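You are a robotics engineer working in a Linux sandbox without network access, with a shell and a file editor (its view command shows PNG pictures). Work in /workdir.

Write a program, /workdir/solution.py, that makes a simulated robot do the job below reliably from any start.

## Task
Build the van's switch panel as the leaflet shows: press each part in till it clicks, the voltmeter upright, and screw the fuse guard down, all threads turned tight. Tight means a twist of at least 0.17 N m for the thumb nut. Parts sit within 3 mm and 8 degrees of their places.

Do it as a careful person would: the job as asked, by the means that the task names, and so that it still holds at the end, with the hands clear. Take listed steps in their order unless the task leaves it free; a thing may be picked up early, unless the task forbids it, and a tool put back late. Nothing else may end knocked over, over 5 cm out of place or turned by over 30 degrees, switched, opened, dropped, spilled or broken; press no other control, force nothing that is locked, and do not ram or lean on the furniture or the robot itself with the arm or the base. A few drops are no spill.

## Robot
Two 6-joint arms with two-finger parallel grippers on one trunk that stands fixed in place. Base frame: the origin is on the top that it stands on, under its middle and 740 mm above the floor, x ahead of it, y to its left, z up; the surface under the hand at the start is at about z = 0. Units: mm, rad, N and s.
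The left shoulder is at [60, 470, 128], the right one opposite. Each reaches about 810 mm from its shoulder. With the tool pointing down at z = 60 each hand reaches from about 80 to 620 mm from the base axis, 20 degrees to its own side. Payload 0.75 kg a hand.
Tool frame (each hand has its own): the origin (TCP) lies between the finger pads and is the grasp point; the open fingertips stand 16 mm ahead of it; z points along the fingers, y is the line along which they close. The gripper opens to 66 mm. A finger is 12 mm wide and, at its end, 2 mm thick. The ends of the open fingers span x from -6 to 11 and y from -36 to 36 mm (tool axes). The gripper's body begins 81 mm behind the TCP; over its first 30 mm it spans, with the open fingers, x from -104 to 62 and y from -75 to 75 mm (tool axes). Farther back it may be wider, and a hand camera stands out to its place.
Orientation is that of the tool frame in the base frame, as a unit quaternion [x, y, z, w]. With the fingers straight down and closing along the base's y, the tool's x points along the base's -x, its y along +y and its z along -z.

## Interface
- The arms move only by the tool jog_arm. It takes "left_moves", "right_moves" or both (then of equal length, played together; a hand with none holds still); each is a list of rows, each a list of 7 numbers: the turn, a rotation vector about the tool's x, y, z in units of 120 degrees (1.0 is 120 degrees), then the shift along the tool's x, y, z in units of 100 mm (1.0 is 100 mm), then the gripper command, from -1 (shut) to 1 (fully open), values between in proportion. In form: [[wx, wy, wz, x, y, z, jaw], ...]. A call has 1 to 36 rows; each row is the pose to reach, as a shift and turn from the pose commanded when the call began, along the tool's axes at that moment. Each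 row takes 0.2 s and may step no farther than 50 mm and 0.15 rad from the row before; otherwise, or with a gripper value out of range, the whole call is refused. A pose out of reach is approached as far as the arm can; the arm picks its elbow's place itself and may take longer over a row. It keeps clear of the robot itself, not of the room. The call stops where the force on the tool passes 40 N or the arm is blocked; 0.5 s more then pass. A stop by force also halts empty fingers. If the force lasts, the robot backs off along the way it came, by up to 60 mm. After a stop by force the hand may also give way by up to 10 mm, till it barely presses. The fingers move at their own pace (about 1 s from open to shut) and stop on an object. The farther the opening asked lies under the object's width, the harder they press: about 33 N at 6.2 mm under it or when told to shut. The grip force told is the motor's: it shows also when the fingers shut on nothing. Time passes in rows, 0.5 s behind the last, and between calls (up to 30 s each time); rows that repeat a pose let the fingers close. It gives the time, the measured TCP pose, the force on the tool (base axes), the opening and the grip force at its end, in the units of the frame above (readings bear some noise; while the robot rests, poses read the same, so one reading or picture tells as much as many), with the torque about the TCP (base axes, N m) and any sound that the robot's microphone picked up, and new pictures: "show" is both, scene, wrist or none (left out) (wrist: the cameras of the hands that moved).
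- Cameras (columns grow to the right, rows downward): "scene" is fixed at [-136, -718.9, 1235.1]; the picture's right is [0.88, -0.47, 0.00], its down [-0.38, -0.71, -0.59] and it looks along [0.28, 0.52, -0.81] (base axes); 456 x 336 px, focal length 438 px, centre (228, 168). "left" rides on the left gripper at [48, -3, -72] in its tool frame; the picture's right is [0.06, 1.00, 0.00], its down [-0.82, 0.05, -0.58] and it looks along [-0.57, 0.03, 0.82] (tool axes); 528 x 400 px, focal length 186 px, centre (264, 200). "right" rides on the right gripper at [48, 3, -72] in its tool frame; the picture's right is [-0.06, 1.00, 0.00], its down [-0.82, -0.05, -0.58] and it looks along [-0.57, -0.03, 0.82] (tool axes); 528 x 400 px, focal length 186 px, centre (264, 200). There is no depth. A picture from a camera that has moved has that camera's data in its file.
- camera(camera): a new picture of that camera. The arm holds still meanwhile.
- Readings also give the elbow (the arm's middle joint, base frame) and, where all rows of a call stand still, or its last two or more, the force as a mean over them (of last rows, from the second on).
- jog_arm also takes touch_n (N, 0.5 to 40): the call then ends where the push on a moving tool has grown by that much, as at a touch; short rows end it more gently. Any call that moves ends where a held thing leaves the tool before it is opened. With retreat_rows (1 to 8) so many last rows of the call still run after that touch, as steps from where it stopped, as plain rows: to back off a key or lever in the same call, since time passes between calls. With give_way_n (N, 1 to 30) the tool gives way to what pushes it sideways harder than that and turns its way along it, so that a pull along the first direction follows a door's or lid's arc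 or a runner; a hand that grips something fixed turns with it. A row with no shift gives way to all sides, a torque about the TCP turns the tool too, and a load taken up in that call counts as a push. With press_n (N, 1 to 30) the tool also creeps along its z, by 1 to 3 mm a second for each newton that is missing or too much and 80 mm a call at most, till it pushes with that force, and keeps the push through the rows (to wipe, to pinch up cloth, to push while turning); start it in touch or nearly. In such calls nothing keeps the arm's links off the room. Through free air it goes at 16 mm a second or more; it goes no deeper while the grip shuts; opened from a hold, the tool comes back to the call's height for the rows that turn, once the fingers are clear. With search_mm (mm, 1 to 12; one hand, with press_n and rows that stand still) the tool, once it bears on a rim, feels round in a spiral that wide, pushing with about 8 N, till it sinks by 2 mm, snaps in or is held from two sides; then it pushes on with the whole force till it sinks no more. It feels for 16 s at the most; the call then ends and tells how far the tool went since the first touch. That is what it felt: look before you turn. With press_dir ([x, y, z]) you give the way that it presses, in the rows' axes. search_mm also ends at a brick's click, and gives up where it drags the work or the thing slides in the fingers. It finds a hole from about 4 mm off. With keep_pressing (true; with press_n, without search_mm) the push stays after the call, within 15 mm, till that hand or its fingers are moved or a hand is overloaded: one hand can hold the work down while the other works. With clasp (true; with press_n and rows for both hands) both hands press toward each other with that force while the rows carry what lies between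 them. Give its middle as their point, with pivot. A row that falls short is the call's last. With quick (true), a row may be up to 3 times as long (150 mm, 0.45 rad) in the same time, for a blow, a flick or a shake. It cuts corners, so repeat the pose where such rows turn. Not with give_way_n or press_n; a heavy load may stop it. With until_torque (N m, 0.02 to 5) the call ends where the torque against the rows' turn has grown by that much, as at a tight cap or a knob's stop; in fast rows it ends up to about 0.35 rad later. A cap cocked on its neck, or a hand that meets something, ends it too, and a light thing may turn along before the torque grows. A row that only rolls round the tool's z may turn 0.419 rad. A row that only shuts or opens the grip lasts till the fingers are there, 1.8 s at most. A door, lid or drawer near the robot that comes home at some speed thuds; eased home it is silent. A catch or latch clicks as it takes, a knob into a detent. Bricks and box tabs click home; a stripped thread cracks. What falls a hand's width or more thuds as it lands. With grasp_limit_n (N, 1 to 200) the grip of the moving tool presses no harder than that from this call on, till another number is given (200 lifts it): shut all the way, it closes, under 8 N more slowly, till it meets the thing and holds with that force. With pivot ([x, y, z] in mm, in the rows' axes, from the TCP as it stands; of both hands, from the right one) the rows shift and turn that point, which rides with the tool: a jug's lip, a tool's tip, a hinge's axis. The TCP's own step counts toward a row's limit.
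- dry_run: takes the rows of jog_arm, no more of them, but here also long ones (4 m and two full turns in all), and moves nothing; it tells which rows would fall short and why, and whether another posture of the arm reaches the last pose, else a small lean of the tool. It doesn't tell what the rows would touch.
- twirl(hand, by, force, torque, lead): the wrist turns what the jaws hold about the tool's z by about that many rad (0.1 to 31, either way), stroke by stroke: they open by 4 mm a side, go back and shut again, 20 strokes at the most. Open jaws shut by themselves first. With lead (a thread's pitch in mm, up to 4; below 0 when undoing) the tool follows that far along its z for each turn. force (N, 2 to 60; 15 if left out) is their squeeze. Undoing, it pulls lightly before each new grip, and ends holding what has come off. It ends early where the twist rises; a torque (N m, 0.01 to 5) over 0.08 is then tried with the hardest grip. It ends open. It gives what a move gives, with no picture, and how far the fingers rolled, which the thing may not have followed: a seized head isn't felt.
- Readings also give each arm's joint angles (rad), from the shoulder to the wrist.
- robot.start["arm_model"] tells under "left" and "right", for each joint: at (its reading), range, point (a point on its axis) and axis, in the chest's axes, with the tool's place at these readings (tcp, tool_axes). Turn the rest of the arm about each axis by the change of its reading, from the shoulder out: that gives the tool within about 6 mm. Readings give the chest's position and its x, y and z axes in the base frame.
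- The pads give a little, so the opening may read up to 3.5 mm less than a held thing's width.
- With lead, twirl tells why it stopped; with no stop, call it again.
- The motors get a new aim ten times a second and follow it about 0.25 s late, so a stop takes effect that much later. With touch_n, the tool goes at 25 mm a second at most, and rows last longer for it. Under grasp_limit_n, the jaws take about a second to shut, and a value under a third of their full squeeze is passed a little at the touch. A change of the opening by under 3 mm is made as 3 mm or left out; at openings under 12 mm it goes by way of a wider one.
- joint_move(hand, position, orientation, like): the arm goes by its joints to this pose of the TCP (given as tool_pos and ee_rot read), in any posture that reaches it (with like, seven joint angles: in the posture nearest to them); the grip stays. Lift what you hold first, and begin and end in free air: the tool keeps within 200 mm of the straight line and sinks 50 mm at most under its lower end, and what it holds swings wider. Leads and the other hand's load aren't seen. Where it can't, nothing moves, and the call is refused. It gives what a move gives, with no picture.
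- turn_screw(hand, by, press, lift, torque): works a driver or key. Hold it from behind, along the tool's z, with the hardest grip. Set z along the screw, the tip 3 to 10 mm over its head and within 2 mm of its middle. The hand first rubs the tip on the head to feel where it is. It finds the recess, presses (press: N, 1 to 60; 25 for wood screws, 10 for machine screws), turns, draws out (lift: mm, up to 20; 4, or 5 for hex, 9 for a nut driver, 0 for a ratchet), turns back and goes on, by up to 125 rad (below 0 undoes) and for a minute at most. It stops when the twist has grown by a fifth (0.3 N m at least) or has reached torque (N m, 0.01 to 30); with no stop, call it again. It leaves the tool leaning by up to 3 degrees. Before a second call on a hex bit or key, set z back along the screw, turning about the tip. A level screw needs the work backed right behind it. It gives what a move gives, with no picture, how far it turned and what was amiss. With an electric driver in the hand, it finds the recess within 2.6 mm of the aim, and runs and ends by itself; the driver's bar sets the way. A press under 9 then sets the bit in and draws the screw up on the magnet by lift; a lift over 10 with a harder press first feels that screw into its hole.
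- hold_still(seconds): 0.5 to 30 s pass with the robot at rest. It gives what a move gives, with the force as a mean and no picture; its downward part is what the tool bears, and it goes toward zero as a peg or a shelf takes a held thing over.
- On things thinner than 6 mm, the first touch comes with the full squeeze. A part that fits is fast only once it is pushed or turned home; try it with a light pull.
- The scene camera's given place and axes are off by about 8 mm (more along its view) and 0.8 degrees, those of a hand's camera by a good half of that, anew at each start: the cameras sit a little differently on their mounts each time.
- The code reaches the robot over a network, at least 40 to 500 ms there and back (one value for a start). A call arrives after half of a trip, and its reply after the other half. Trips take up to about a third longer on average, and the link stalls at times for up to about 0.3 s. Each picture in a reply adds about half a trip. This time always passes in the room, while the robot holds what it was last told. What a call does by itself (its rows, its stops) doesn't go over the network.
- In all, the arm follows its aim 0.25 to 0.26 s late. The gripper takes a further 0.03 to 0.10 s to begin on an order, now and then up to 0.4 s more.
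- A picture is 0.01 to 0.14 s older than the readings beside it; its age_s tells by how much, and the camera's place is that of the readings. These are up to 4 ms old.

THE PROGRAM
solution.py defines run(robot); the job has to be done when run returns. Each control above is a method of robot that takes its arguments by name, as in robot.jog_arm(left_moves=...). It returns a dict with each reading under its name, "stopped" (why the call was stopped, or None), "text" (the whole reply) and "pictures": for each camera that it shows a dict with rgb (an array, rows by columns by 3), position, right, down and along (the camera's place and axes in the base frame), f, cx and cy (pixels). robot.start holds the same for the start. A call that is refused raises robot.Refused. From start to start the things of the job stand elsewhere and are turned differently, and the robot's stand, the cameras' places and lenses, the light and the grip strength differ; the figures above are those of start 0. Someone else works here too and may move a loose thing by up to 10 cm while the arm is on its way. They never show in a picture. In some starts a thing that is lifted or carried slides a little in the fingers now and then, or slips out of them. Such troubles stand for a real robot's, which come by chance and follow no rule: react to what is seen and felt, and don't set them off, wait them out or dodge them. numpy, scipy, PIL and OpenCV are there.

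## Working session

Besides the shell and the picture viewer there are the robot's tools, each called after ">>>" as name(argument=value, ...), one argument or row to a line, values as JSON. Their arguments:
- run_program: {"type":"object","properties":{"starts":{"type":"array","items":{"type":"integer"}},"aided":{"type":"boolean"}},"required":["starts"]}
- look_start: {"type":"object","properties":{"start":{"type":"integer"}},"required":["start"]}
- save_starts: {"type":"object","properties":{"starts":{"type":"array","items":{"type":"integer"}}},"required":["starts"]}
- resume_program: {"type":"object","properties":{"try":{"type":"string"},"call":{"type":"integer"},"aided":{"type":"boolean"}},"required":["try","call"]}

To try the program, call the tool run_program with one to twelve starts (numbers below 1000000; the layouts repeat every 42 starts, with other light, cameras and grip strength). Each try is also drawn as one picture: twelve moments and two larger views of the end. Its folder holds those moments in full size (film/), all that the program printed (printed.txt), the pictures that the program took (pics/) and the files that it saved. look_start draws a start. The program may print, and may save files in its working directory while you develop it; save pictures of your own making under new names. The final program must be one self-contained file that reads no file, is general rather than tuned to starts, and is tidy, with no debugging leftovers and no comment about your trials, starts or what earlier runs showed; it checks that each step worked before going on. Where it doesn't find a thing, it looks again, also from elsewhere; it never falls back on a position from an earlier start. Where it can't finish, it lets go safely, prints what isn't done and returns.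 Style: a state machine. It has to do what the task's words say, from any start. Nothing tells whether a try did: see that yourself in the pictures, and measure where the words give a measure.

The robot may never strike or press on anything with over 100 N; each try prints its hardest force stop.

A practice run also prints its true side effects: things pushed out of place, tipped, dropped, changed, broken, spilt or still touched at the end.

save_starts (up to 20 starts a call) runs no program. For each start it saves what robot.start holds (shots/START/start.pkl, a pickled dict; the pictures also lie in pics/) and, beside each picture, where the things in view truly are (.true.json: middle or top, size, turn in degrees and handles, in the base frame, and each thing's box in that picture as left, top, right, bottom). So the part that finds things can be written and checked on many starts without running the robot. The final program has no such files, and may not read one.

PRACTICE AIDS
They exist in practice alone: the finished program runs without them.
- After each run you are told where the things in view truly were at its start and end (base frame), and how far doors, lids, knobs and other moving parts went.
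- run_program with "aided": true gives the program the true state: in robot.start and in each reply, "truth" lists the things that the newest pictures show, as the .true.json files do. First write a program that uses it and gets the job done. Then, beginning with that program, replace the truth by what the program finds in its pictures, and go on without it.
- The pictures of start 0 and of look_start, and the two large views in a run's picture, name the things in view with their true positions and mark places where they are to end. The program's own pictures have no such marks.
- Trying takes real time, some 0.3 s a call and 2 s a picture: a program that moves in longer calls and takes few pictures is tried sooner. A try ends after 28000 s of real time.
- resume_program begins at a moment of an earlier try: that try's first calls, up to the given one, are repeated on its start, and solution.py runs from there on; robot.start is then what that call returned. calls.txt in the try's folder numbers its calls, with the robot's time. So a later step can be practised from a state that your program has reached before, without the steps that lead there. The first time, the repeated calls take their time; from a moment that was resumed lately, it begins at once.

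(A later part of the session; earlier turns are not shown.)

```bash
cd /workdir; cat > stats.py <<'E'
import json,collections
import numpy as np
def things(s):
    th={}
    for c in ['scene','left','right']:
        d=json.load(open(f'shots/{s}/pics/000_{c}.true.json'))
        for t in d['things']:
            th[(t['name'],tuple(t['centre']))]=t
    return [th[k] for k in sorted(th)]
if __name__=='__main__':
    by=collections.defaultdict(list)
    for s in list(range(45))+[84]:
        for t in things(s): by[t['name']].append((s,t))
    for n,l in by.items():
        if n in('switch console','switch kit board'): 
            print(n,collections.Counter((tuple(t['centre']),t['yaw'],tuple(t['size'])) for s,t in l));continue
        l=[(s,t) for s,t in l if s<42]
        c=np.array([t['centre'] for s,t in l])
        print(n,len(l),set(tuple(t['size']) for s,t in l),c.min(0),c.max(0))
        print('   ',collections.Counter((t['tilt'],t['centre'][2]) for s,t in l).most_common())
    for s in (0,42,84):
        print([(t['name'][:5],t['centre'],t['yaw']) for t in things(s)])
    print([(s,t['centre'],t['yaw'],t['tilt']) for s,t in by['fuse guard']])
E
python3 stats.py
```

```text
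blade fuse 162 {(19.0, 5.0, 19.0)} [163. -62.   3.] [483. 478.  12.]
    [((90, 12.0), 139), ((90, 3.0), 11), ((117, 7.0), 2), ((180, 10.0), 2), ((121, 7.0), 1), ((111, 10.0), 1), ((115, 10.0), 1), ((117, 10.0), 1), ((59, 7.0), 1), ((128, 9.0), 1), ((100, 8.0), 1), ((90, 7.0), 1)]
charging module 41 {(36.0, 36.0, 34.0)} [ 162. -482.   16.] [503. -81.  26.]
    [((0, 26.0), 33), ((81, 16.0), 5), ((80, 17.0), 3)]
dimmer knob 42 {(24.0, 24.0, 16.0)} [ 168. -442.   12.] [491.  28.  17.]
    [((0, 17.0), 30), ((90, 12.0), 3), ((31, 13.0), 2), ((28, 13.0), 2), ((32, 13.0), 1), ((29, 13.0), 1), ((34, 13.0), 1), ((25, 12.0), 1), ((30, 13.0), 1)]
fuse guard 41 {(205.0, 26.0, 18.0)} [ 194. -497.   17.] [ 480. -243.   18.]
    [((0, 18.0), 34), ((5, 17.0), 3), ((5, 18.0), 3), ((8, 17.0), 1)]
outlet module 41 {(36.0, 36.0, 34.0)} [ 151. -489.   16.] [506.  34.  26.]
    [((0, 26.0), 33), ((81, 16.0), 7), ((80, 17.0), 1)]
rocker module 167 {(24.0, 44.0, 34.0)} [ 174. -125.   15.] [461. 469.  26.]
    [((84, 21.0), 138), ((59, 17.0), 2), ((82, 17.0), 2), ((95, 17.0), 2), ((70, 15.0), 2), ((0, 26.0), 2), ((108, 16.0), 1), ((83, 20.0), 1), ((60, 17.0), 1), ((106, 19.0), 1), ((80, 17.0), 1), ((90, 20.0), 1), ((108, 19.0), 1), ((95, 18.0), 1), ((107, 16.0), 1), ((61, 17.0), 1), ((71, 18.0), 1), ((74, 19.0), 1), ((64, 18.0), 1), ((81, 18.0), 1), ((77, 18.0), 1), ((62, 17.0), 1), ((68, 18.0), 1), ((104, 18.0), 1), ((72, 18.0), 1)]
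switch console Counter({((340.0, -20.0, 45.0), -90.0, (320.0, 150.0, 71.0)): 34, ((340.0, 30.0, 45.0), -90.0, (320.0, 150.0, 71.0)): 6, ((340.0, -70.0, 45.0), -90.0, (320.0, 150.0, 71.0)): 5})
thumb nut 84 {(25.0, 25.0, 13.0)} [ 179. -489.    9.] [482. -78.  16.]
    [((0, 16.0), 68), ((49, 12.0), 2), ((22, 9.0), 2), ((90, 12.0), 2), ((25, 9.0), 2), ((50, 12.0), 1), ((40, 10.0), 1), ((40, 11.0), 1), ((24, 9.0), 1), ((42, 11.0), 1), ((23, 9.0), 1), ((39, 10.0), 1), ((21, 9.0), 1)]
voltmeter 42 {(36.0, 36.0, 34.0)} [ 153. -534.   16.] [505.   2.  26.]
    [((0, 26.0), 29), ((81, 16.0), 12), ((80, 17.0), 1)]
switch kit board Counter({((330.0, -20.0, 11.0), -90.0, (860.0, 280.0, 21.0)): 9, ((330.0, 30.0, 11.0), -90.0, (860.0, 280.0, 21.0)): 1})
switch panel leaflet 1 {(420.0, 193.0, 265.0)} [603.  31. 133.] [603.  31. 133.]
    [((0, 133.0), 1)]
[('blade', [237.0, 407.0, 12.0], 142.0), ('blade', [320.0, 323.0, 12.0], 8.0), ('blade', [411.0, 255.0, 12.0], 69.0), ('blade', [434.0, 398.0, 12.0], 173.0), ('charg', [503.0, -289.0, 17.0], -89.0), ('dimme', [326.0, -374.0, 17.0], -8.0), ('fuse ', [406.0, -302.0, 18.0], 93.0), ('outle', [199.0, -198.0, 26.0], 79.0), ('rocke', [175.0, 180.0, 16.0], -172.0), ('rocke', [180.0, 392.0, 17.0], 173.0), ('rocke', [196.0, 271.0, 21.0], -17.0), ('rocke', [374.0, 304.0, 21.0], 13.0), ('switc', [340.0, -20.0, 45.0], -90.0), ('thumb', [286.0, -456.0, 12.0], -33.0), ('thumb', [345.0, -316.0, 16.0], 87.0), ('voltm', [216.0, -268.0, 26.0], -161.0)]
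[('blade', [320.0, 323.0, 12.0], 8.0), ('blade', [411.0, 255.0, 12.0], 69.0), ('blade', [434.0, 398.0, 12.0], 173.0), ('charg', [503.0, -289.0, 17.0], -89.0), ('dimme', [326.0, -374.0, 17.0], -8.0), ('fuse ', [406.0, -302.0, 18.0], 93.0), ('outle', [199.0, -198.0, 26.0], 79.0), ('rocke', [175.0, 180.0, 16.0], -172.0), ('rocke', [180.0, 392.0, 17.0], 173.0), ('rocke', [196.0, 271.0, 21.0], -17.0), ('rocke', [374.0, 304.0, 21.0], 13.0), ('switc', [340.0, -20.0, 45.0], -90.0), ('switc', [330.0, -20.0, 11.0], -90.0), ('switc', [587.0, 18.0, 133.0], -91.0), ('thumb', [286.0, -456.0, 12.0], -33.0), ('thumb', [345.0, -316.0, 16.0], 87.0)]
[('blade', [237.0, 407.0, 12.0], 142.0), ('blade', [320.0, 323.0, 12.0], 8.0), ('blade', [411.0, 255.0, 12.0], 69.0), ('blade', [434.0, 398.0, 12.0], 173.0), ('charg', [503.0, -289.0, 17.0], -89.0), ('dimme', [326.0, -374.0, 17.0], -8.0), ('fuse ', [406.0, -302.0, 18.0], 93.0), ('outle', [199.0, -198.0, 26.0], 79.0), ('rocke', [175.0, 180.0, 16.0], -172.0), ('rocke', [180.0, 392.0, 17.0], 173.0), ('rocke', [196.0, 271.0, 21.0], -17.0), ('rocke', [374.0, 304.0, 21.0], 13.0), ('switc', [340.0, -20.0, 45.0], -90.0), ('thumb', [286.0, -456.0, 12.0], -33.0), ('thumb', [345.0, -316.0, 16.0], 87.0), ('voltm', [216.0, -268.0, 26.0], -161.0)]
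[(0, [406.0, -302.0, 18.0], 93.0, 0), (1, [442.0, -312.0, 18.0], -86.0, 0), (2, [405.0, -330.0, 18.0], -88.0, 0), (3, [406.0, -409.0, 18.0], 72.0, 0), (4, [405.0, -280.0, 18.0], -88.0, 0), (5, [405.0, -330.0, 18.0], -88.0, 0), (6, [296.0, -264.0, 18.0], -2.0, 0), (7, [439.0, -391.0, 18.0], 70.0, 0), (8, [295.0, -321.0, 18.0], -178.0, 0), (10, [368.0, -497.0, 18.0], 124.0, 0), (11, [398.0, -305.0, 18.0], 82.0, 0), (12, [478.0, -352.0, 17.0], 38.0, 5), (13, [405.0, -330.0, 18.0], -88.0, 0), (14, [405.0, -330.0, 18.0], -88.0, 0), (15, [405.0, -330.0, 18.0], -88.0, 0), (16, [468.0, -346.0, 18.0], -31.0, 0), (17, [405.0, -280.0, 18.0], -88.0, 0), (18, [402.0, -437.0, 18.0], -86.0, 0), (19, [405.0, -330.0, 18.0], -88.0, 0), (20, [194.0, -243.0, 18.0], -127.0, 0), (21, [465.0, -407.0, 18.0], -37.0, 0), (22, [473.0, -314.0, 18.0], -31.0, 5), (23, [452.0, -383.0, 18.0], 168.0, 0), (24, [422.0, -382.0, 18.0], 87.0, 0), (25, [406.0, -401.0, 18.0], 107.0, 0), (26, [357.0, -438.0, 18.0], 3.0, 0), (27, [426.0, -358.0, 18.0], -125.0, 0), (28, [479.0, -440.0, 17.0], -2.0, 5), (29, [423.0, -421.0, 18.0], 89.0, 0), (30, [473.0, -307.0, 18.0], 153.0, 5), (31, [478.0, -324.0, 17.0], 167.0, 5), (32, [456.0, -267.0, 18.0], -175.0, 0), (33, [412.0, -431.0, 18.0], 111.0, 0), (34, [405.0, -330.0, 18.0], -88.0, 0), (35, [276.0, -332.0, 18.0], -179.0, 0), (36, [480.0, -349.0, 17.0], -66.0, 8), (37, [360.0, -345.0, 18.0], -96.0, 0), (38, [405.0, -330.0, 18.0], -88.0, 0), (39, [461.0, -403.0, 18.0], 176.0, 0), (40, [474.0, -369.0, 18.0], -35.0, 5), (41, [466.0, -319.0, 18.0], -159.0, 0), (42, [406.0, -302.0, 18.0], 93.0, 0), (43, [442.0, -312.0, 18.0], -86.0, 0), (44, [405.0, -330.0, 18.0], -88.0, 0), (84, [406.0, -302.0, 18.0], 93.0, 0)]
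```

```bash
cd /workdir; cat > sheet.py <<'E'
import cv2,sys,numpy as np
def sheet(files,cols,out,scale=1.0,labels=None,interp=cv2.INTER_AREA):
    ims=[]
    for i,f in enumerate(files):
        im=cv2.imread(f) if isinstance(f,str) else f.copy()
        if scale!=1: im=cv2.resize(im,None,fx=scale,fy=scale,interpolation=interp if scale<1 else cv2.INTER_CUBIC)
        lab=labels[i] if labels else (f[-28:] if isinstance(f,str) else str(i))
        cv2.putText(im,str(lab),(3,14),cv2.FONT_HERSHEY_SIMPLEX,0.45,(0,0,0),3);cv2.putText(im,str(lab),(3,14),cv2.FONT_HERSHEY_SIMPLEX,0.45,(0,255,255),1)
        ims.append(im)
    h=max(i.shape[0] for i in ims);w=max(i.shape[1] for i in ims)
    rows=(len(ims)+cols-1)//cols
    S=np.zeros((rows*h,cols*w,3),np.uint8)
    for i,im in enumerate(ims): S[i//cols*h:i//cols*h+im.shape[0],i%cols*w:i%cols*w+im.shape[1]]=im
    cv2.imwrite(out,S)
if __name__=='__main__':
    sheet(sys.argv[4:],int(sys.argv[1]),sys.argv[3],float(sys.argv[2]))
E
python3 sheet.py 3 1 view/a.png $(for s in 1 2 3 4 5 6 7 8 42; do echo shots/$s/pics/000_left.png; done)
python3 sheet.py 3 1 view/b.png $(for s in 1 2 3 4 5 6 7 8 42; do echo shots/$s/pics/000_right.png; done)
```

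```text
(no output)
```

View /workdir/view/a.png

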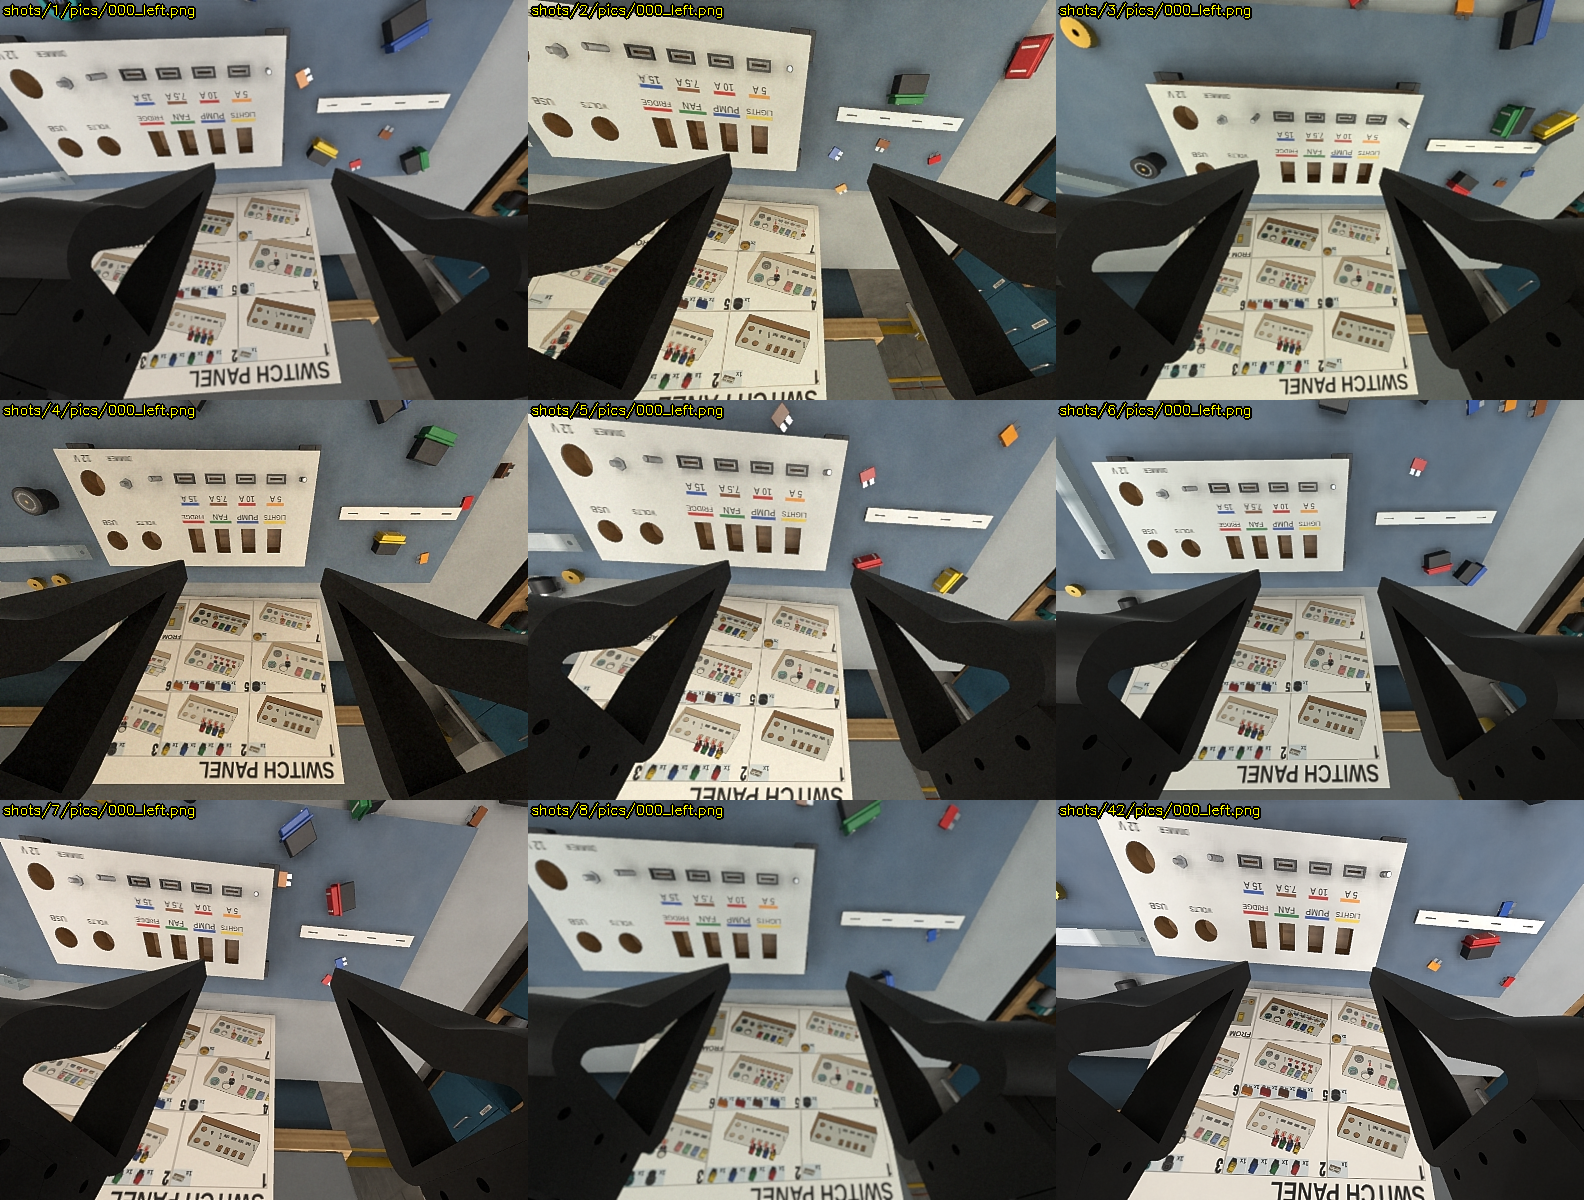

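View /workdir/view/b.png

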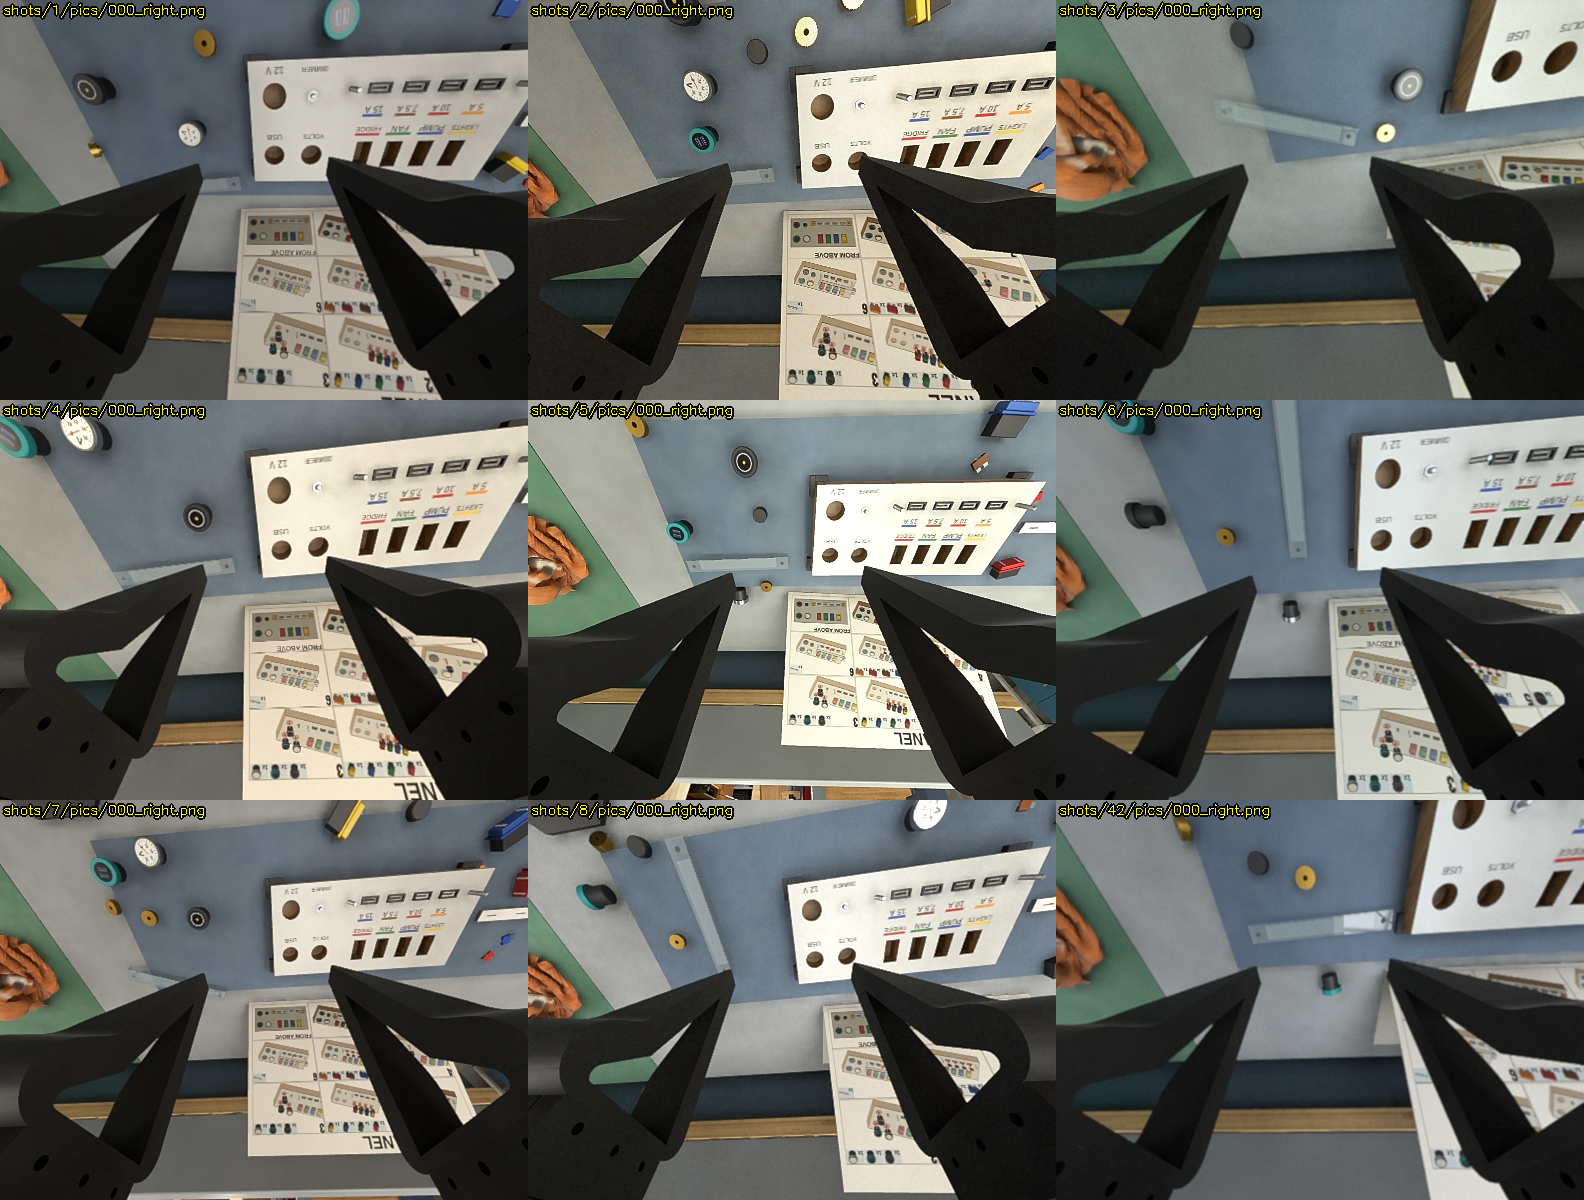

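```bash
cd /workdir; cat > xlib.py <<'E'
import numpy as np, pickle, time
from scipy.spatial.transform import Rotation as Rot
DOWN=np.array([[-1,0,0],[0,1,0],[0,0,-1.]])
def rv(v): return Rot.from_rotvec(np.asarray(v,float)).as_matrix()
def Rz(d): return rv([0,0,np.radians(d)])
def Ry(d): return rv([0,np.radians(d),0])
def Rx(d): return rv([np.radians(d),0,0])
def logR(R): return Rot.from_matrix(R).as_rotvec()
class X:
    def __init__(s,robot):
        s.r=robot; s.last=robot.start; s.log=[('start',None,robot.start)]
        s.cmd={h:s.meas(h) for h in('left','right')}; s.jaw={'left':1,'right':1}
    def meas(s,h): return Rot.from_quat(s.last[h+'_ee_rot']).as_matrix(),np.array(s.last[h+'_tool_pos'],float)
    def call(s,name,**k):
        r=getattr(s.r,name)(**k)
        if 'left_tool_pos' in r: s.last=r
        s.log.append((name,dict(k,cmd=dict(s.cmd)),r)); return r
    def jm(s,h,R,p,**k):
        r=s.call('joint_move',hand=h,position=list(map(float,p)),orientation=list(Rot.from_matrix(R).as_quat()),**k)
        s.cmd[h]=(R,np.array(p,float)); s.log[-1][1]['cmd']=dict(s.cmd); return r
    def rows(s,h,R,p,step=30,rstep=0.12,hold=0,jaw=None):
        R0,p0=s.cmd[h]; w=logR(R0.T@R); d=R0.T@(np.array(p,float)-p0)
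        n=int(max(1,np.ceil(np.linalg.norm(d)/step),np.ceil(np.linalg.norm(w)/rstep)))
        if jaw is not None: s.jaw[h]=jaw
        rows=[list(w*i/n/np.radians(120))+list(d*i/n/100)+[s.jaw[h]] for i in range(1,n+1)]
        return rows+[rows[-1]]*hold
    def go(s,h,R,p,step=30,rstep=0.12,hold=0,jaw=None,**k):
        rows=s.rows(h,R,p,step,rstep,hold,jaw)
        r=s.call('jog_arm',**{h+'_moves':rows},**k)
        s.cmd[h]=(R,np.array(p,float)); s.log[-1][1]['cmd']=dict(s.cmd)
        if r['stopped']: print('STOP',r['stopped']); s.cmd[h]=s.meas(h)
        return r
    def save(s,name='log.pkl'): pickle.dump(s.log,open(name,'wb'))
E
cat > solution.py <<'E'
import sys,os
sys.path.insert(0,'/workdir')
from xlib import *
def run(robot):
    print(os.getcwd(),[a for a in dir(robot) if not a.startswith('_')])
    x=X(robot)
    print(robot.start.get('truth'))
    r=x.jm('right',DOWN,[250,-350,240]); print(r['text'])
    for y in (140,20):
        for z in (200,130):
            r=x.go('left',Ry(-70)@DOWN,[490,y,z],show='wrist'); print(r['text'])
    r=x.go('left',Ry(-70)@DOWN,[400,200,250])
    r=x.go('left',DOWN,[300,200,200],show='wrist')
    r=x.go('left',DOWN,[290,80,110],show='wrist')
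    r=x.go('left',DOWN,[290,80,110],show='wrist',jaw=-1,hold=6);print(r['text'])
    r=x.go('left',DOWN,[290,300,130],jaw=1)
    r=x.go('left',DOWN,[380,300,60],show='wrist')
    r=x.go('left',DOWN,[340,330,50],show='wrist')
    r=x.go('left',DOWN,[300,330,200])
    for y in (-110,):
        for z in (200,130):
            r=x.go('right',Ry(-70)@DOWN,[490,y,z],show='wrist'); print(r['text'])
    r=x.go('right',Ry(-70)@DOWN,[400,-200,250])
    r=x.go('right',DOWN,[300,-200,200],show='wrist')
    r=x.go('right',DOWN,[300,-100,110],show='wrist')
    r=x.go('right',DOWN,[240,-240,100],show='wrist')
    r=x.go('right',DOWN,[370,-330,70],show='both'); print(r['text'],r.keys())
    x.save()
E
```

```text
(no output)
```

>>> run_program(
  starts=[0],
  aided=true,
)

```text
start 0: the program ran to its end; ended at 41 s after 20 calls; force stops 0; side effects: none; picture: runs/005_start0/film.png
truly, at the start (base frame, mm): fuse guard middle [406.0, -302.0, 18.0], turned 93.0 degrees; rocker module middle [180.0, 392.0, 17.0], turned 173.0 degrees; rocker module middle [196.0, 271.0, 21.0], turned -17.0 degrees; rocker module middle [175.0, 180.0, 16.0], turned -172.0 degrees; rocker module middle [374.0, 304.0, 21.0], turned 13.0 degrees; blade fuse middle [411.0, 255.0, 12.0], turned 69.0 degrees; blade fuse middle [434.0, 398.0, 12.0], turned 173.0 degrees; blade fuse middle [237.0, 407.0, 12.0], turned 142.0 degrees; blade fuse middle [320.0, 323.0, 12.0], turned 8.0 degrees; voltmeter middle [216.0, -268.0, 26.0], turned -161.0 degrees; charging module middle [503.0, -289.0, 17.0], turned -89.0 degrees; outlet module middle [199.0, -198.0, 26.0], turned 79.0 degrees; dimmer knob middle [326.0, -374.0, 17.0], turned -8.0 degrees; thumb nut middle [345.0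, -316.0, 16.0], turned 87.0 degrees; thumb nut middle [286.0, -456.0, 12.0], turned -33.0 degrees; switch console middle [340.0, -20.0, 45.0], turned -90.0 degrees
truly, at the end (base frame, mm): fuse guard middle [406.0, -302.0, 18.0], turned 93.0 degrees; rocker module middle [180.0, 392.0, 17.0], turned 173.0 degrees; rocker module middle [196.0, 271.0, 21.0], turned -17.0 degrees; rocker module middle [175.0, 180.0, 16.0], turned -172.0 degrees; rocker module middle [374.0, 304.0, 21.0], turned 13.0 degrees; blade fuse middle [411.0, 255.0, 12.0], turned 69.0 degrees; blade fuse middle [434.0, 398.0, 12.0], turned 173.0 degrees; blade fuse middle [320.0, 323.0, 12.0], turned 8.0 degrees; charging module middle [503.0, -289.0, 17.0], turned -89.0 degrees; outlet module middle [199.0, -198.0, 26.0], turned 79.0 degrees; dimmer knob middle [326.0, -374.0, 17.0], turned -8.0 degrees; thumb nut middle [345.0, -316.0, 16.0], turned 87.0 degrees; thumb nut middle [286.0, -456.0, 12.0], turned -33.0 degrees; switch console middle [340.0, -20.0, 45.0], turned -90.0 degrees; switch kit board middle [330.0, -20.0, 11.0], turned -90.0 degrees; switch panel leaflet middle [587.0, 18.0, 133.0], turned -91.0 degrees
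opening: 65.9
left_grip_force: 0.1
left_joint angles: [0.52, -0.265, 0.0, 1.967, 0.01, 1.45, 0.518]
left_elbow: [42.0, 481.0, 433.2]
right_tool_pos: [490.6, -115.2, 187.4]
right_ee_rot: [-0.003, 0.826, -0.009, 0.564]
right_ft_force: [-0.5, -2.2, 0.9]
right_moment: [0.0, 0.05, 0.0]
right_opening: 65.9
right_grip_force: 0.0
right_joint angles: [0.97, 0.36, 0.0, 1.651, -1.429, 0.899, 1.826]
right_elbow: [151.0, -337.1, 387.9]
right joints allow a turn about the tool's z of: [1.222, -4.887]
chest position: [-0.1, -0.0, 128.1]
chest axes: [[1.0, 0.0, 0.0], [0.0, 1.0, 0.0], [0.0, 0.0, 1.0]]
t: 30.6
left_tool_pos: [297.2, 332.0, 194.4]
left_ee_rot: [0.0, 1.0, -0.003, -0.006]
left_ft_force: [0.6, 1.1, -1.0]
left_moment: [-0.04, -0.04, -0.01]
left_opening: 65.9
left_grip_force: 0.0
left_joint angles: [0.52, -0.265, 0.0, 1.967, 0.01, 1.45, 0.518]
left_elbow: [40.9, 481.0, 433.0]
right_tool_pos: [491.1, -111.9, 124.7]
right_ee_rot: [0.002, 0.823, -0.006, 0.569]
right_ft_force: [0.1, 0.0, 0.9]
right_moment: [0.0, 0.01, -0.04]
right_opening: 65.9
right_grip_force: 0.1
right_joint angles: [0.974, 0.473, 0.0, 1.71, -1.58, 0.895, 2.068]
right_elbow: [167.3, -313.0, 367.9]
right joints allow a turn about the tool's z of: [0.873, -5.061]
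chest position: [-0.1, -0.0, 128.1]
chest axes: [[1.0, 0.0, 0.0], [0.0, 1.0, 0.0], [0.0, 0.0, 1.0]]
t: 41.1
left_tool_pos: [297.8, 331.4, 196.0]
left_ee_rot: [0.0, 1.0, -0.003, -0.004]
left_ft_force: [1.1, 0.1, -1.2]
left_moment: [-0.02, 0.0, -0.03]
left_opening: 65.9
left_grip_force: 0.1
left_joint angles: [0.52, -0.267, 0.0, 1.962, 0.01, 1.45, 0.518]
left_elbow: [40.9, 481.0, 433.0]
right_tool_pos: [361.2, -331.8, 64.6]
right_ee_rot: [0.002, 1.0, -0.005, -0.01]
right_ft_force: [-2.1, -0.2, 1.2]
right_moment: [0.0, 0.03, -0.02]
right_opening: 65.9
right_grip_force: 0.3
right_joint angles: [0.431, 0.073, 0.0, 2.056, 0.0, 1.037, 0.435]
right_elbow: [134.1, -436.0, 423.0]
right joints allow a turn about the tool's z of: [2.618, -3.491]
chest position: [-0.1, -0.0, 128.1]
chest axes: [[1.0, 0.0, 0.0], [0.0, 1.0, 0.0], [0.0, 0.0, 1.0]] dict_keys(['stopped', 'text', 't', 'left_tool_pos', 'left_ee_rot', 'left_ft_force', 'left_moment', 'left_opening', 'left_grip_force', 'left_joint angles', 'left_elbow', 'right_tool_pos', 'right_ee_rot', 'right_ft_force', 'right_moment', 'right_opening', 'right_grip_force', 'right_joint angles', 'right_elbow', "right joints allow a turn about the tool's z of", 'chest position', 'chest axes', 'truth', 'pictures'])
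```

```bash
cd /workdir; ls -R runs/005_start0 | head -70; head -c 1500 runs/005_start0/printed.txt; cat runs/005_start0/calls.txt | cut -c1-200
```

```text
runs/005_start0:
calls.txt
film
film.png
log.pkl
pics
printed.txt
solution.py

runs/005_start0/film:
00_0s.png
01_5s.png
02_5s.png
03_11s.png
04_19s.png
05_24s.png
06_24s.png
07_29s.png
08_35s.png
09_41s.png
10_41s.png
11_41s.png

runs/005_start0/pics:
000_left.json
000_left.png
000_right.json
000_right.png
000_scene.json
000_scene.png
002_left.json
002_left.png
003_left.json
003_left.png
005_left.json
005_left.png
006_left.json
006_left.png
009_left.json
009_left.png
010_left.json
010_left.png
011_left.json
011_left.png
014_left.json
014_left.png
015_left.json
015_left.png
018_right.json
018_right.png
020_right.json
020_right.png
022_right.json
022_right.png
024_right.json
024_right.png
025_right.json
025_right.png
026_right.json
026_right.png
026_scene.json
026_scene.png
/workdir/runs/005_start0 ['Refused', 'start']
[{'name': 'fuse guard', 'centre': [406.0, -302.0, 18.0], 'size': [205.0, 26.0, 18.0], 'yaw': 93.0, 'tilt': 0, 'foot_top_z': [9.0, 27.0]}, {'name': 'rocker module', 'centre': [180.0, 392.0, 17.0], 'size': [24.0, 44.0, 34.0], 'yaw': 173.0, 'tilt': 59, 'foot_top_z': [-2.0, 36.0]}, {'name': 'rocker module', 'centre': [196.0, 271.0, 21.0], 'size': [24.0, 44.0, 34.0], 'yaw': -17.0, 'tilt': 84, 'foot_top_z': [7.0, 34.0]}, {'name': 'rocker module', 'centre': [175.0, 180.0, 16.0], 'size': [24.0, 44.0, 34.0], 'yaw': -172.0, 'tilt': 108, 'foot_top_z': [-1.0, 33.0]}, {'name': 'rocker module', 'centre': [374.0, 304.0, 21.0], 'size': [24.0, 44.0, 34.0], 'yaw': 13.0, 'tilt': 84, 'foot_top_z': [7.0, 34.0]}, {'name': 'blade fuse', 'centre': [411.0, 255.0, 12.0], 'size': [19.0, 5.0, 19.0], 'yaw': 69.0, 'tilt': 90, 'foot_top_z':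 [9.0, 14.0]}, {'name': 'blade fuse', 'centre': [434.0, 398.0, 12.0], 'size': [19.0, 5.0, 19.0], 'yaw': 173.0, 'tilt': 90, 'foot_top_z': [9.0, 14.0]}, {'name': 'blade fuse', 'centre': [237.0, 407.0, 12.0], 'size': [19.0, 5.0, 19.0], 'yaw': 142.0, 'tilt': 90, 'foot_top_z': [9.0, 14.0]}, {'name': 'blade fuse', 'centre': [320.0, 323.0, 12.0], 'size': [19.0, 5.0, 19.0], 'yaw': 8.0, 'tilt': 90, 'foot_top_z': [9.0, 14.0]}, {'name': 'voltmeter', 'centre': [216.0, -268.0, 26.0], 'size': [36.0, 36.0, 34.0], 'yaw': -161.0, 'tilt': 0, 'foot_top_z': [9.0, 43.0]}, {'name': 'charging module', 'centre': [503.0, -289.0, 17.0], 'size': [36.0,1 1.2 s joint_move
2 4.1 s jog_arm
3 5.5 s jog_arm
4 7.2 s jog_arm
5 8.6 s jog_arm
6 11.0 s jog_arm
7 14.0 s jog_arm
8 15.9 s jog_arm
9 18.9 s jog_arm
10 21.3 s jog_arm
11 22.8 s jog_arm
12 23.9 s jog_arm
13 25.9 s jog_arm
14 29.2 s jog_arm
15 30.6 s jog_arm
16 32.5 s jog_arm
17 35.4 s jog_arm
18 37.2 s jog_arm
19 39.1 s jog_arm
20 41.1 s jog_arm
```

```bash
cd /workdir; python3 -c "
import cv2
from sheet import sheet
P='runs/005_start0/pics/'
ims=[cv2.rotate(cv2.imread(P+f),cv2.ROTATE_180)[200:400,100:430] for f in ['002_left.png','005_left.png','018_right.png','003_left.png','006_left.png','020_right.png']]
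sheet([ims[1],ims[2],ims[4],ims[5]],2,'view/a.png',2.5)
sheet([P+f for f in ['009_left.png','010_left.png','011_left.png','014_left.png','015_left.png','022_right.png','024_right.png','025_right.png','026_right.png']],3,'view/b.png')
"
```

```text
(no output)
```

View /workdir/view/a.png

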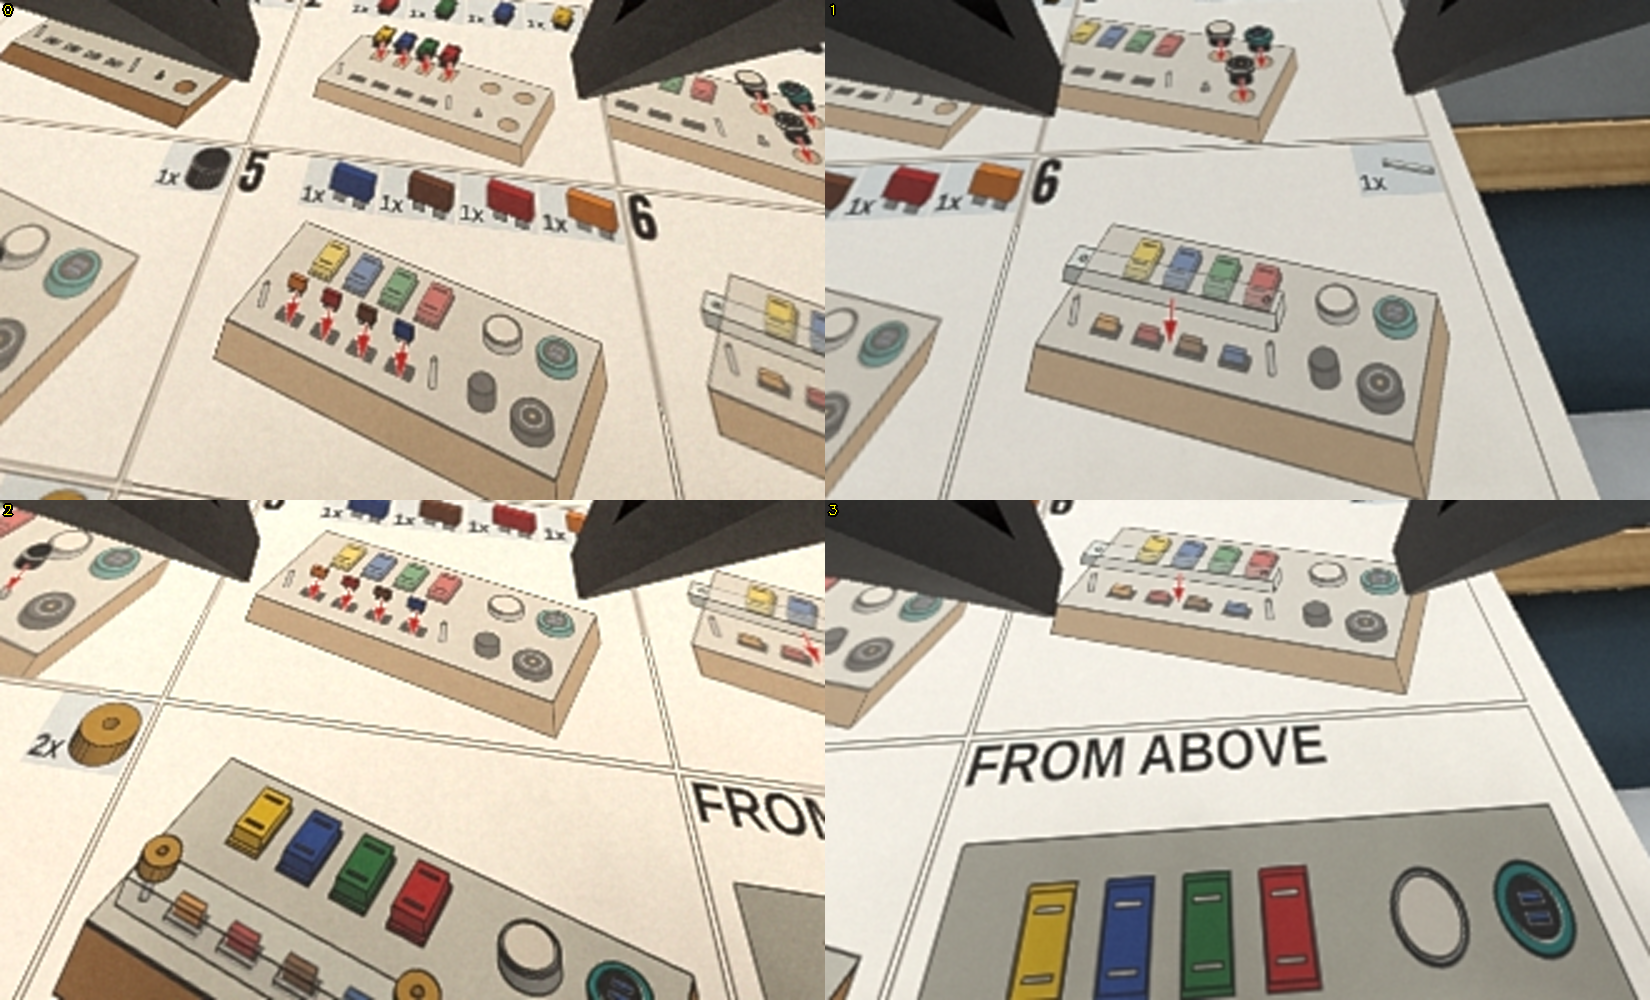

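View /workdir/view/b.png

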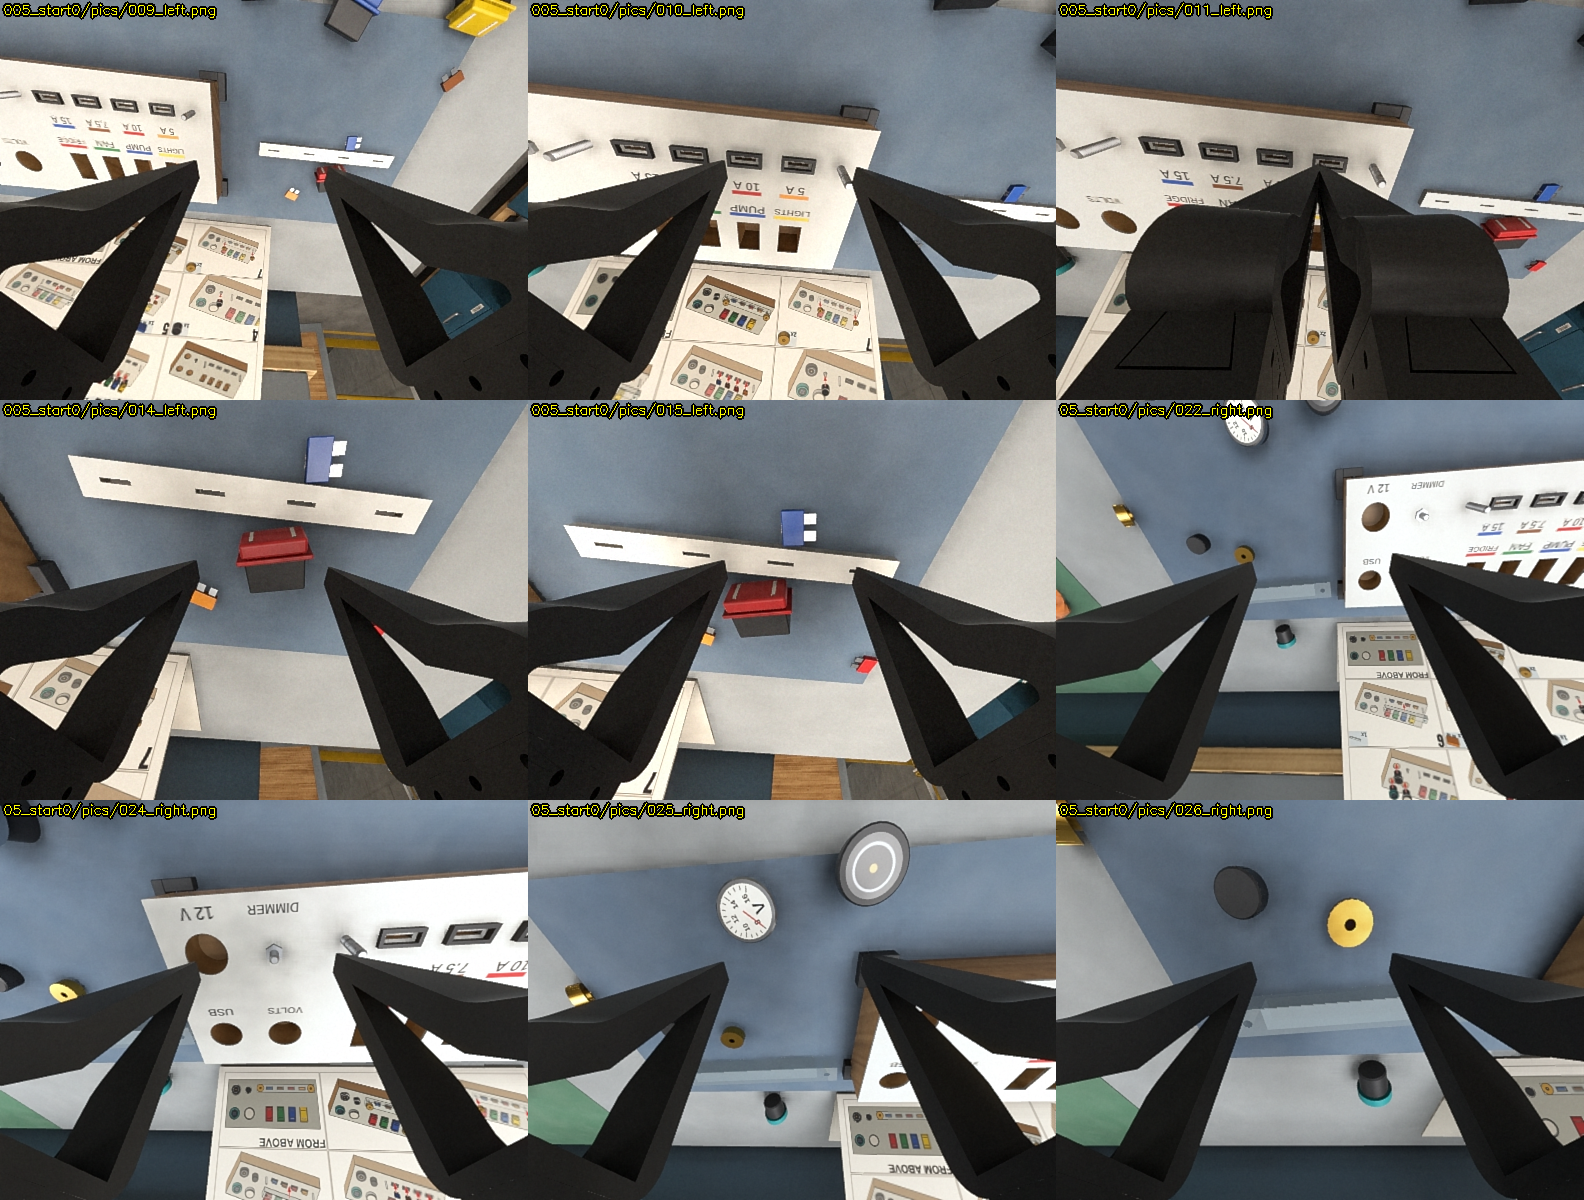

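```bash
cd /workdir
cat > geo1.py <<'E'
import cv2,numpy as np,json,pickle
from scipy.optimize import least_squares
from scipy.ndimage import map_coordinates
from xlib import *
def cam(p):
    R=np.array([p['right'],p['down'],p['along']]).T
    U,_,V=np.linalg.svd(R); return U@V,np.array(p['position'],float)
def proj(R,c,f,P):
    q=(P-c)@R; return np.c_[264+f*q[:,0]/q[:,2],200+f*q[:,1]/q[:,2]]
def quad(im):
    g=im.min(2); m=(g>150).astype(np.uint8)
    m=cv2.morphologyEx(m,cv2.MORPH_OPEN,np.ones((3,3)))
    cs,_=cv2.findContours(m,cv2.RETR_EXTERNAL,cv2.CHAIN_APPROX_NONE)
    out=[]
    for c in cs:
        if cv2.contourArea(c)<12000: continue
        if c[:,0,1].max()>230: continue
        a=cv2.approxPolyDP(c,3,True)[:,0]
        if len(a)==4 and a.min()>3 and a[:,0].max()<524: out.append(a.astype(float))
    return out[0] if out else None
def refine(im,a):
    g=im.astype(float).min(2); L=[]
    for i in range(4):
        p,q=a[i],a[(i+1)%4]; d=(q-p)/np.linalg.norm(q-p); n=np.array([-d[1],d[0]])
        pts=[]
        for t in np.linspace(.1,.9,50):
            s=np.arange(-4,4.01,.25); P=p+(q-p)*t+s[:,None]*n
            v=map_coordinates(g,[P[:,1],P[:,0]],order=3); dv=np.abs(v[4:]-v[:-4]); k=dv.argmax()
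            w=np.clip(dv-dv[k]*.6,0,None); pts.append(p+(q-p)*t+n*(w@s[2:-2])/w.sum())
        vx,vy,x0,y0=cv2.fitLine(np.float32(pts),cv2.DIST_HUBER,0,.01,.01).ravel()
        L.append(np.cross([x0,y0,1],[x0+vx,y0+vy,1]))
    c=np.array([np.cross(L[i-1],L[i]) for i in range(4)]); return c[:,:2]/c[:,2:]+.5
if __name__=='__main__':
  from stats import things
  out=[]
  for s in list(range(45))+[84]:
    d=pickle.load(open(f'shots/{s}/start.pkl','rb'))
    cy=[t['centre'][1] for t in things(s) if t['name']=='switch console']
    if not cy: continue
    for h in('left','right'):
        p=d['pictures'][h]; a=quad(p['rgb'])
        if a is None: continue
        a=refine(p['rgb'],a); o=np.argsort(a[:,1]); top=sorted(a[o[:2]].tolist()); bot=sorted(a[o[2:]].tolist())
        a=np.array(top+bot); R,c=cam(p)
        def res(x):
            P=np.array([[-x[6]/2,-160,0],[-x[6]/2,160,0],[x[6]/2,-160,0],[x[6]/2,160,0]])@rv(x[:3]).T+x[3:6]
            return (proj(R,c,p['f'],P)-a).ravel()
        r=least_squares(res,[0,-.2,0,340,cy[0],60,150])
        print(s,h,p['f'],np.degrees(r.x[:3]).round(1),(r.x[3:6]-[0,cy[0],0]).round(1),r.x[6].round(1),np.abs(r.fun).max().round(2))
        out.append((s,h,a))
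  pickle.dump(out,open('quads.pkl','wb'))
E
python3 geo1.py
```

```text
6 left 186.3 [ 0.9 -1.9  3.8] [362.6   3.1  49.5] 150.2 0.02
22 left 186.3 [ 1.3 -0.5 -0.6] [343.4   3.9  55.8] 150.0 0.04
```

```bash
cd /workdir; cat > geo2.py <<'E'
from geo1 import *
qs=pickle.load(open('quads.pkl','rb'))
S=4; M=10
# template: column = (160+M - y)*S ; row=(75+M - x)*S  (seen from the robot)
def T(x,y): return [(160+M-y)*S-.5,(75+M-x)*S-.5]
W,Hh=(320+2*M)*S,(150+2*M)*S
dst=np.float32([T(-75,-160),T(-75,160),T(75,-160),T(75,160)])
ims=[]
for s,h,a in qs:
    im=cv2.imread(f'shots/{s}/pics/000_{h}.png')
    H=cv2.getPerspectiveTransform(np.float32(a-.5),dst)
    ims.append(cv2.warpPerspective(im,H,(W,Hh),flags=cv2.INTER_CUBIC))
t=np.mean(ims,0).astype(np.uint8); cv2.imwrite('templ0.png',t)
v=t.copy()
for y in range(-160,161,20):
    c=int(T(0,y)[0]); cv2.line(v,(c,0),(c,30),(0,255,255),1); cv2.putText(v,str(y),(c-14,22),0,.4,(0,0,255),1)
for x in range(-70,71,10):
    r=int(T(x,0)[1]); cv2.line(v,(0,r),(40,r),(0,255,255),1); cv2.putText(v,str(x),(2,r),0,.4,(0,0,255),1)
cv2.imwrite('view/a.png',v)
E
python3 geo2.py
```

```text
(no output)
```

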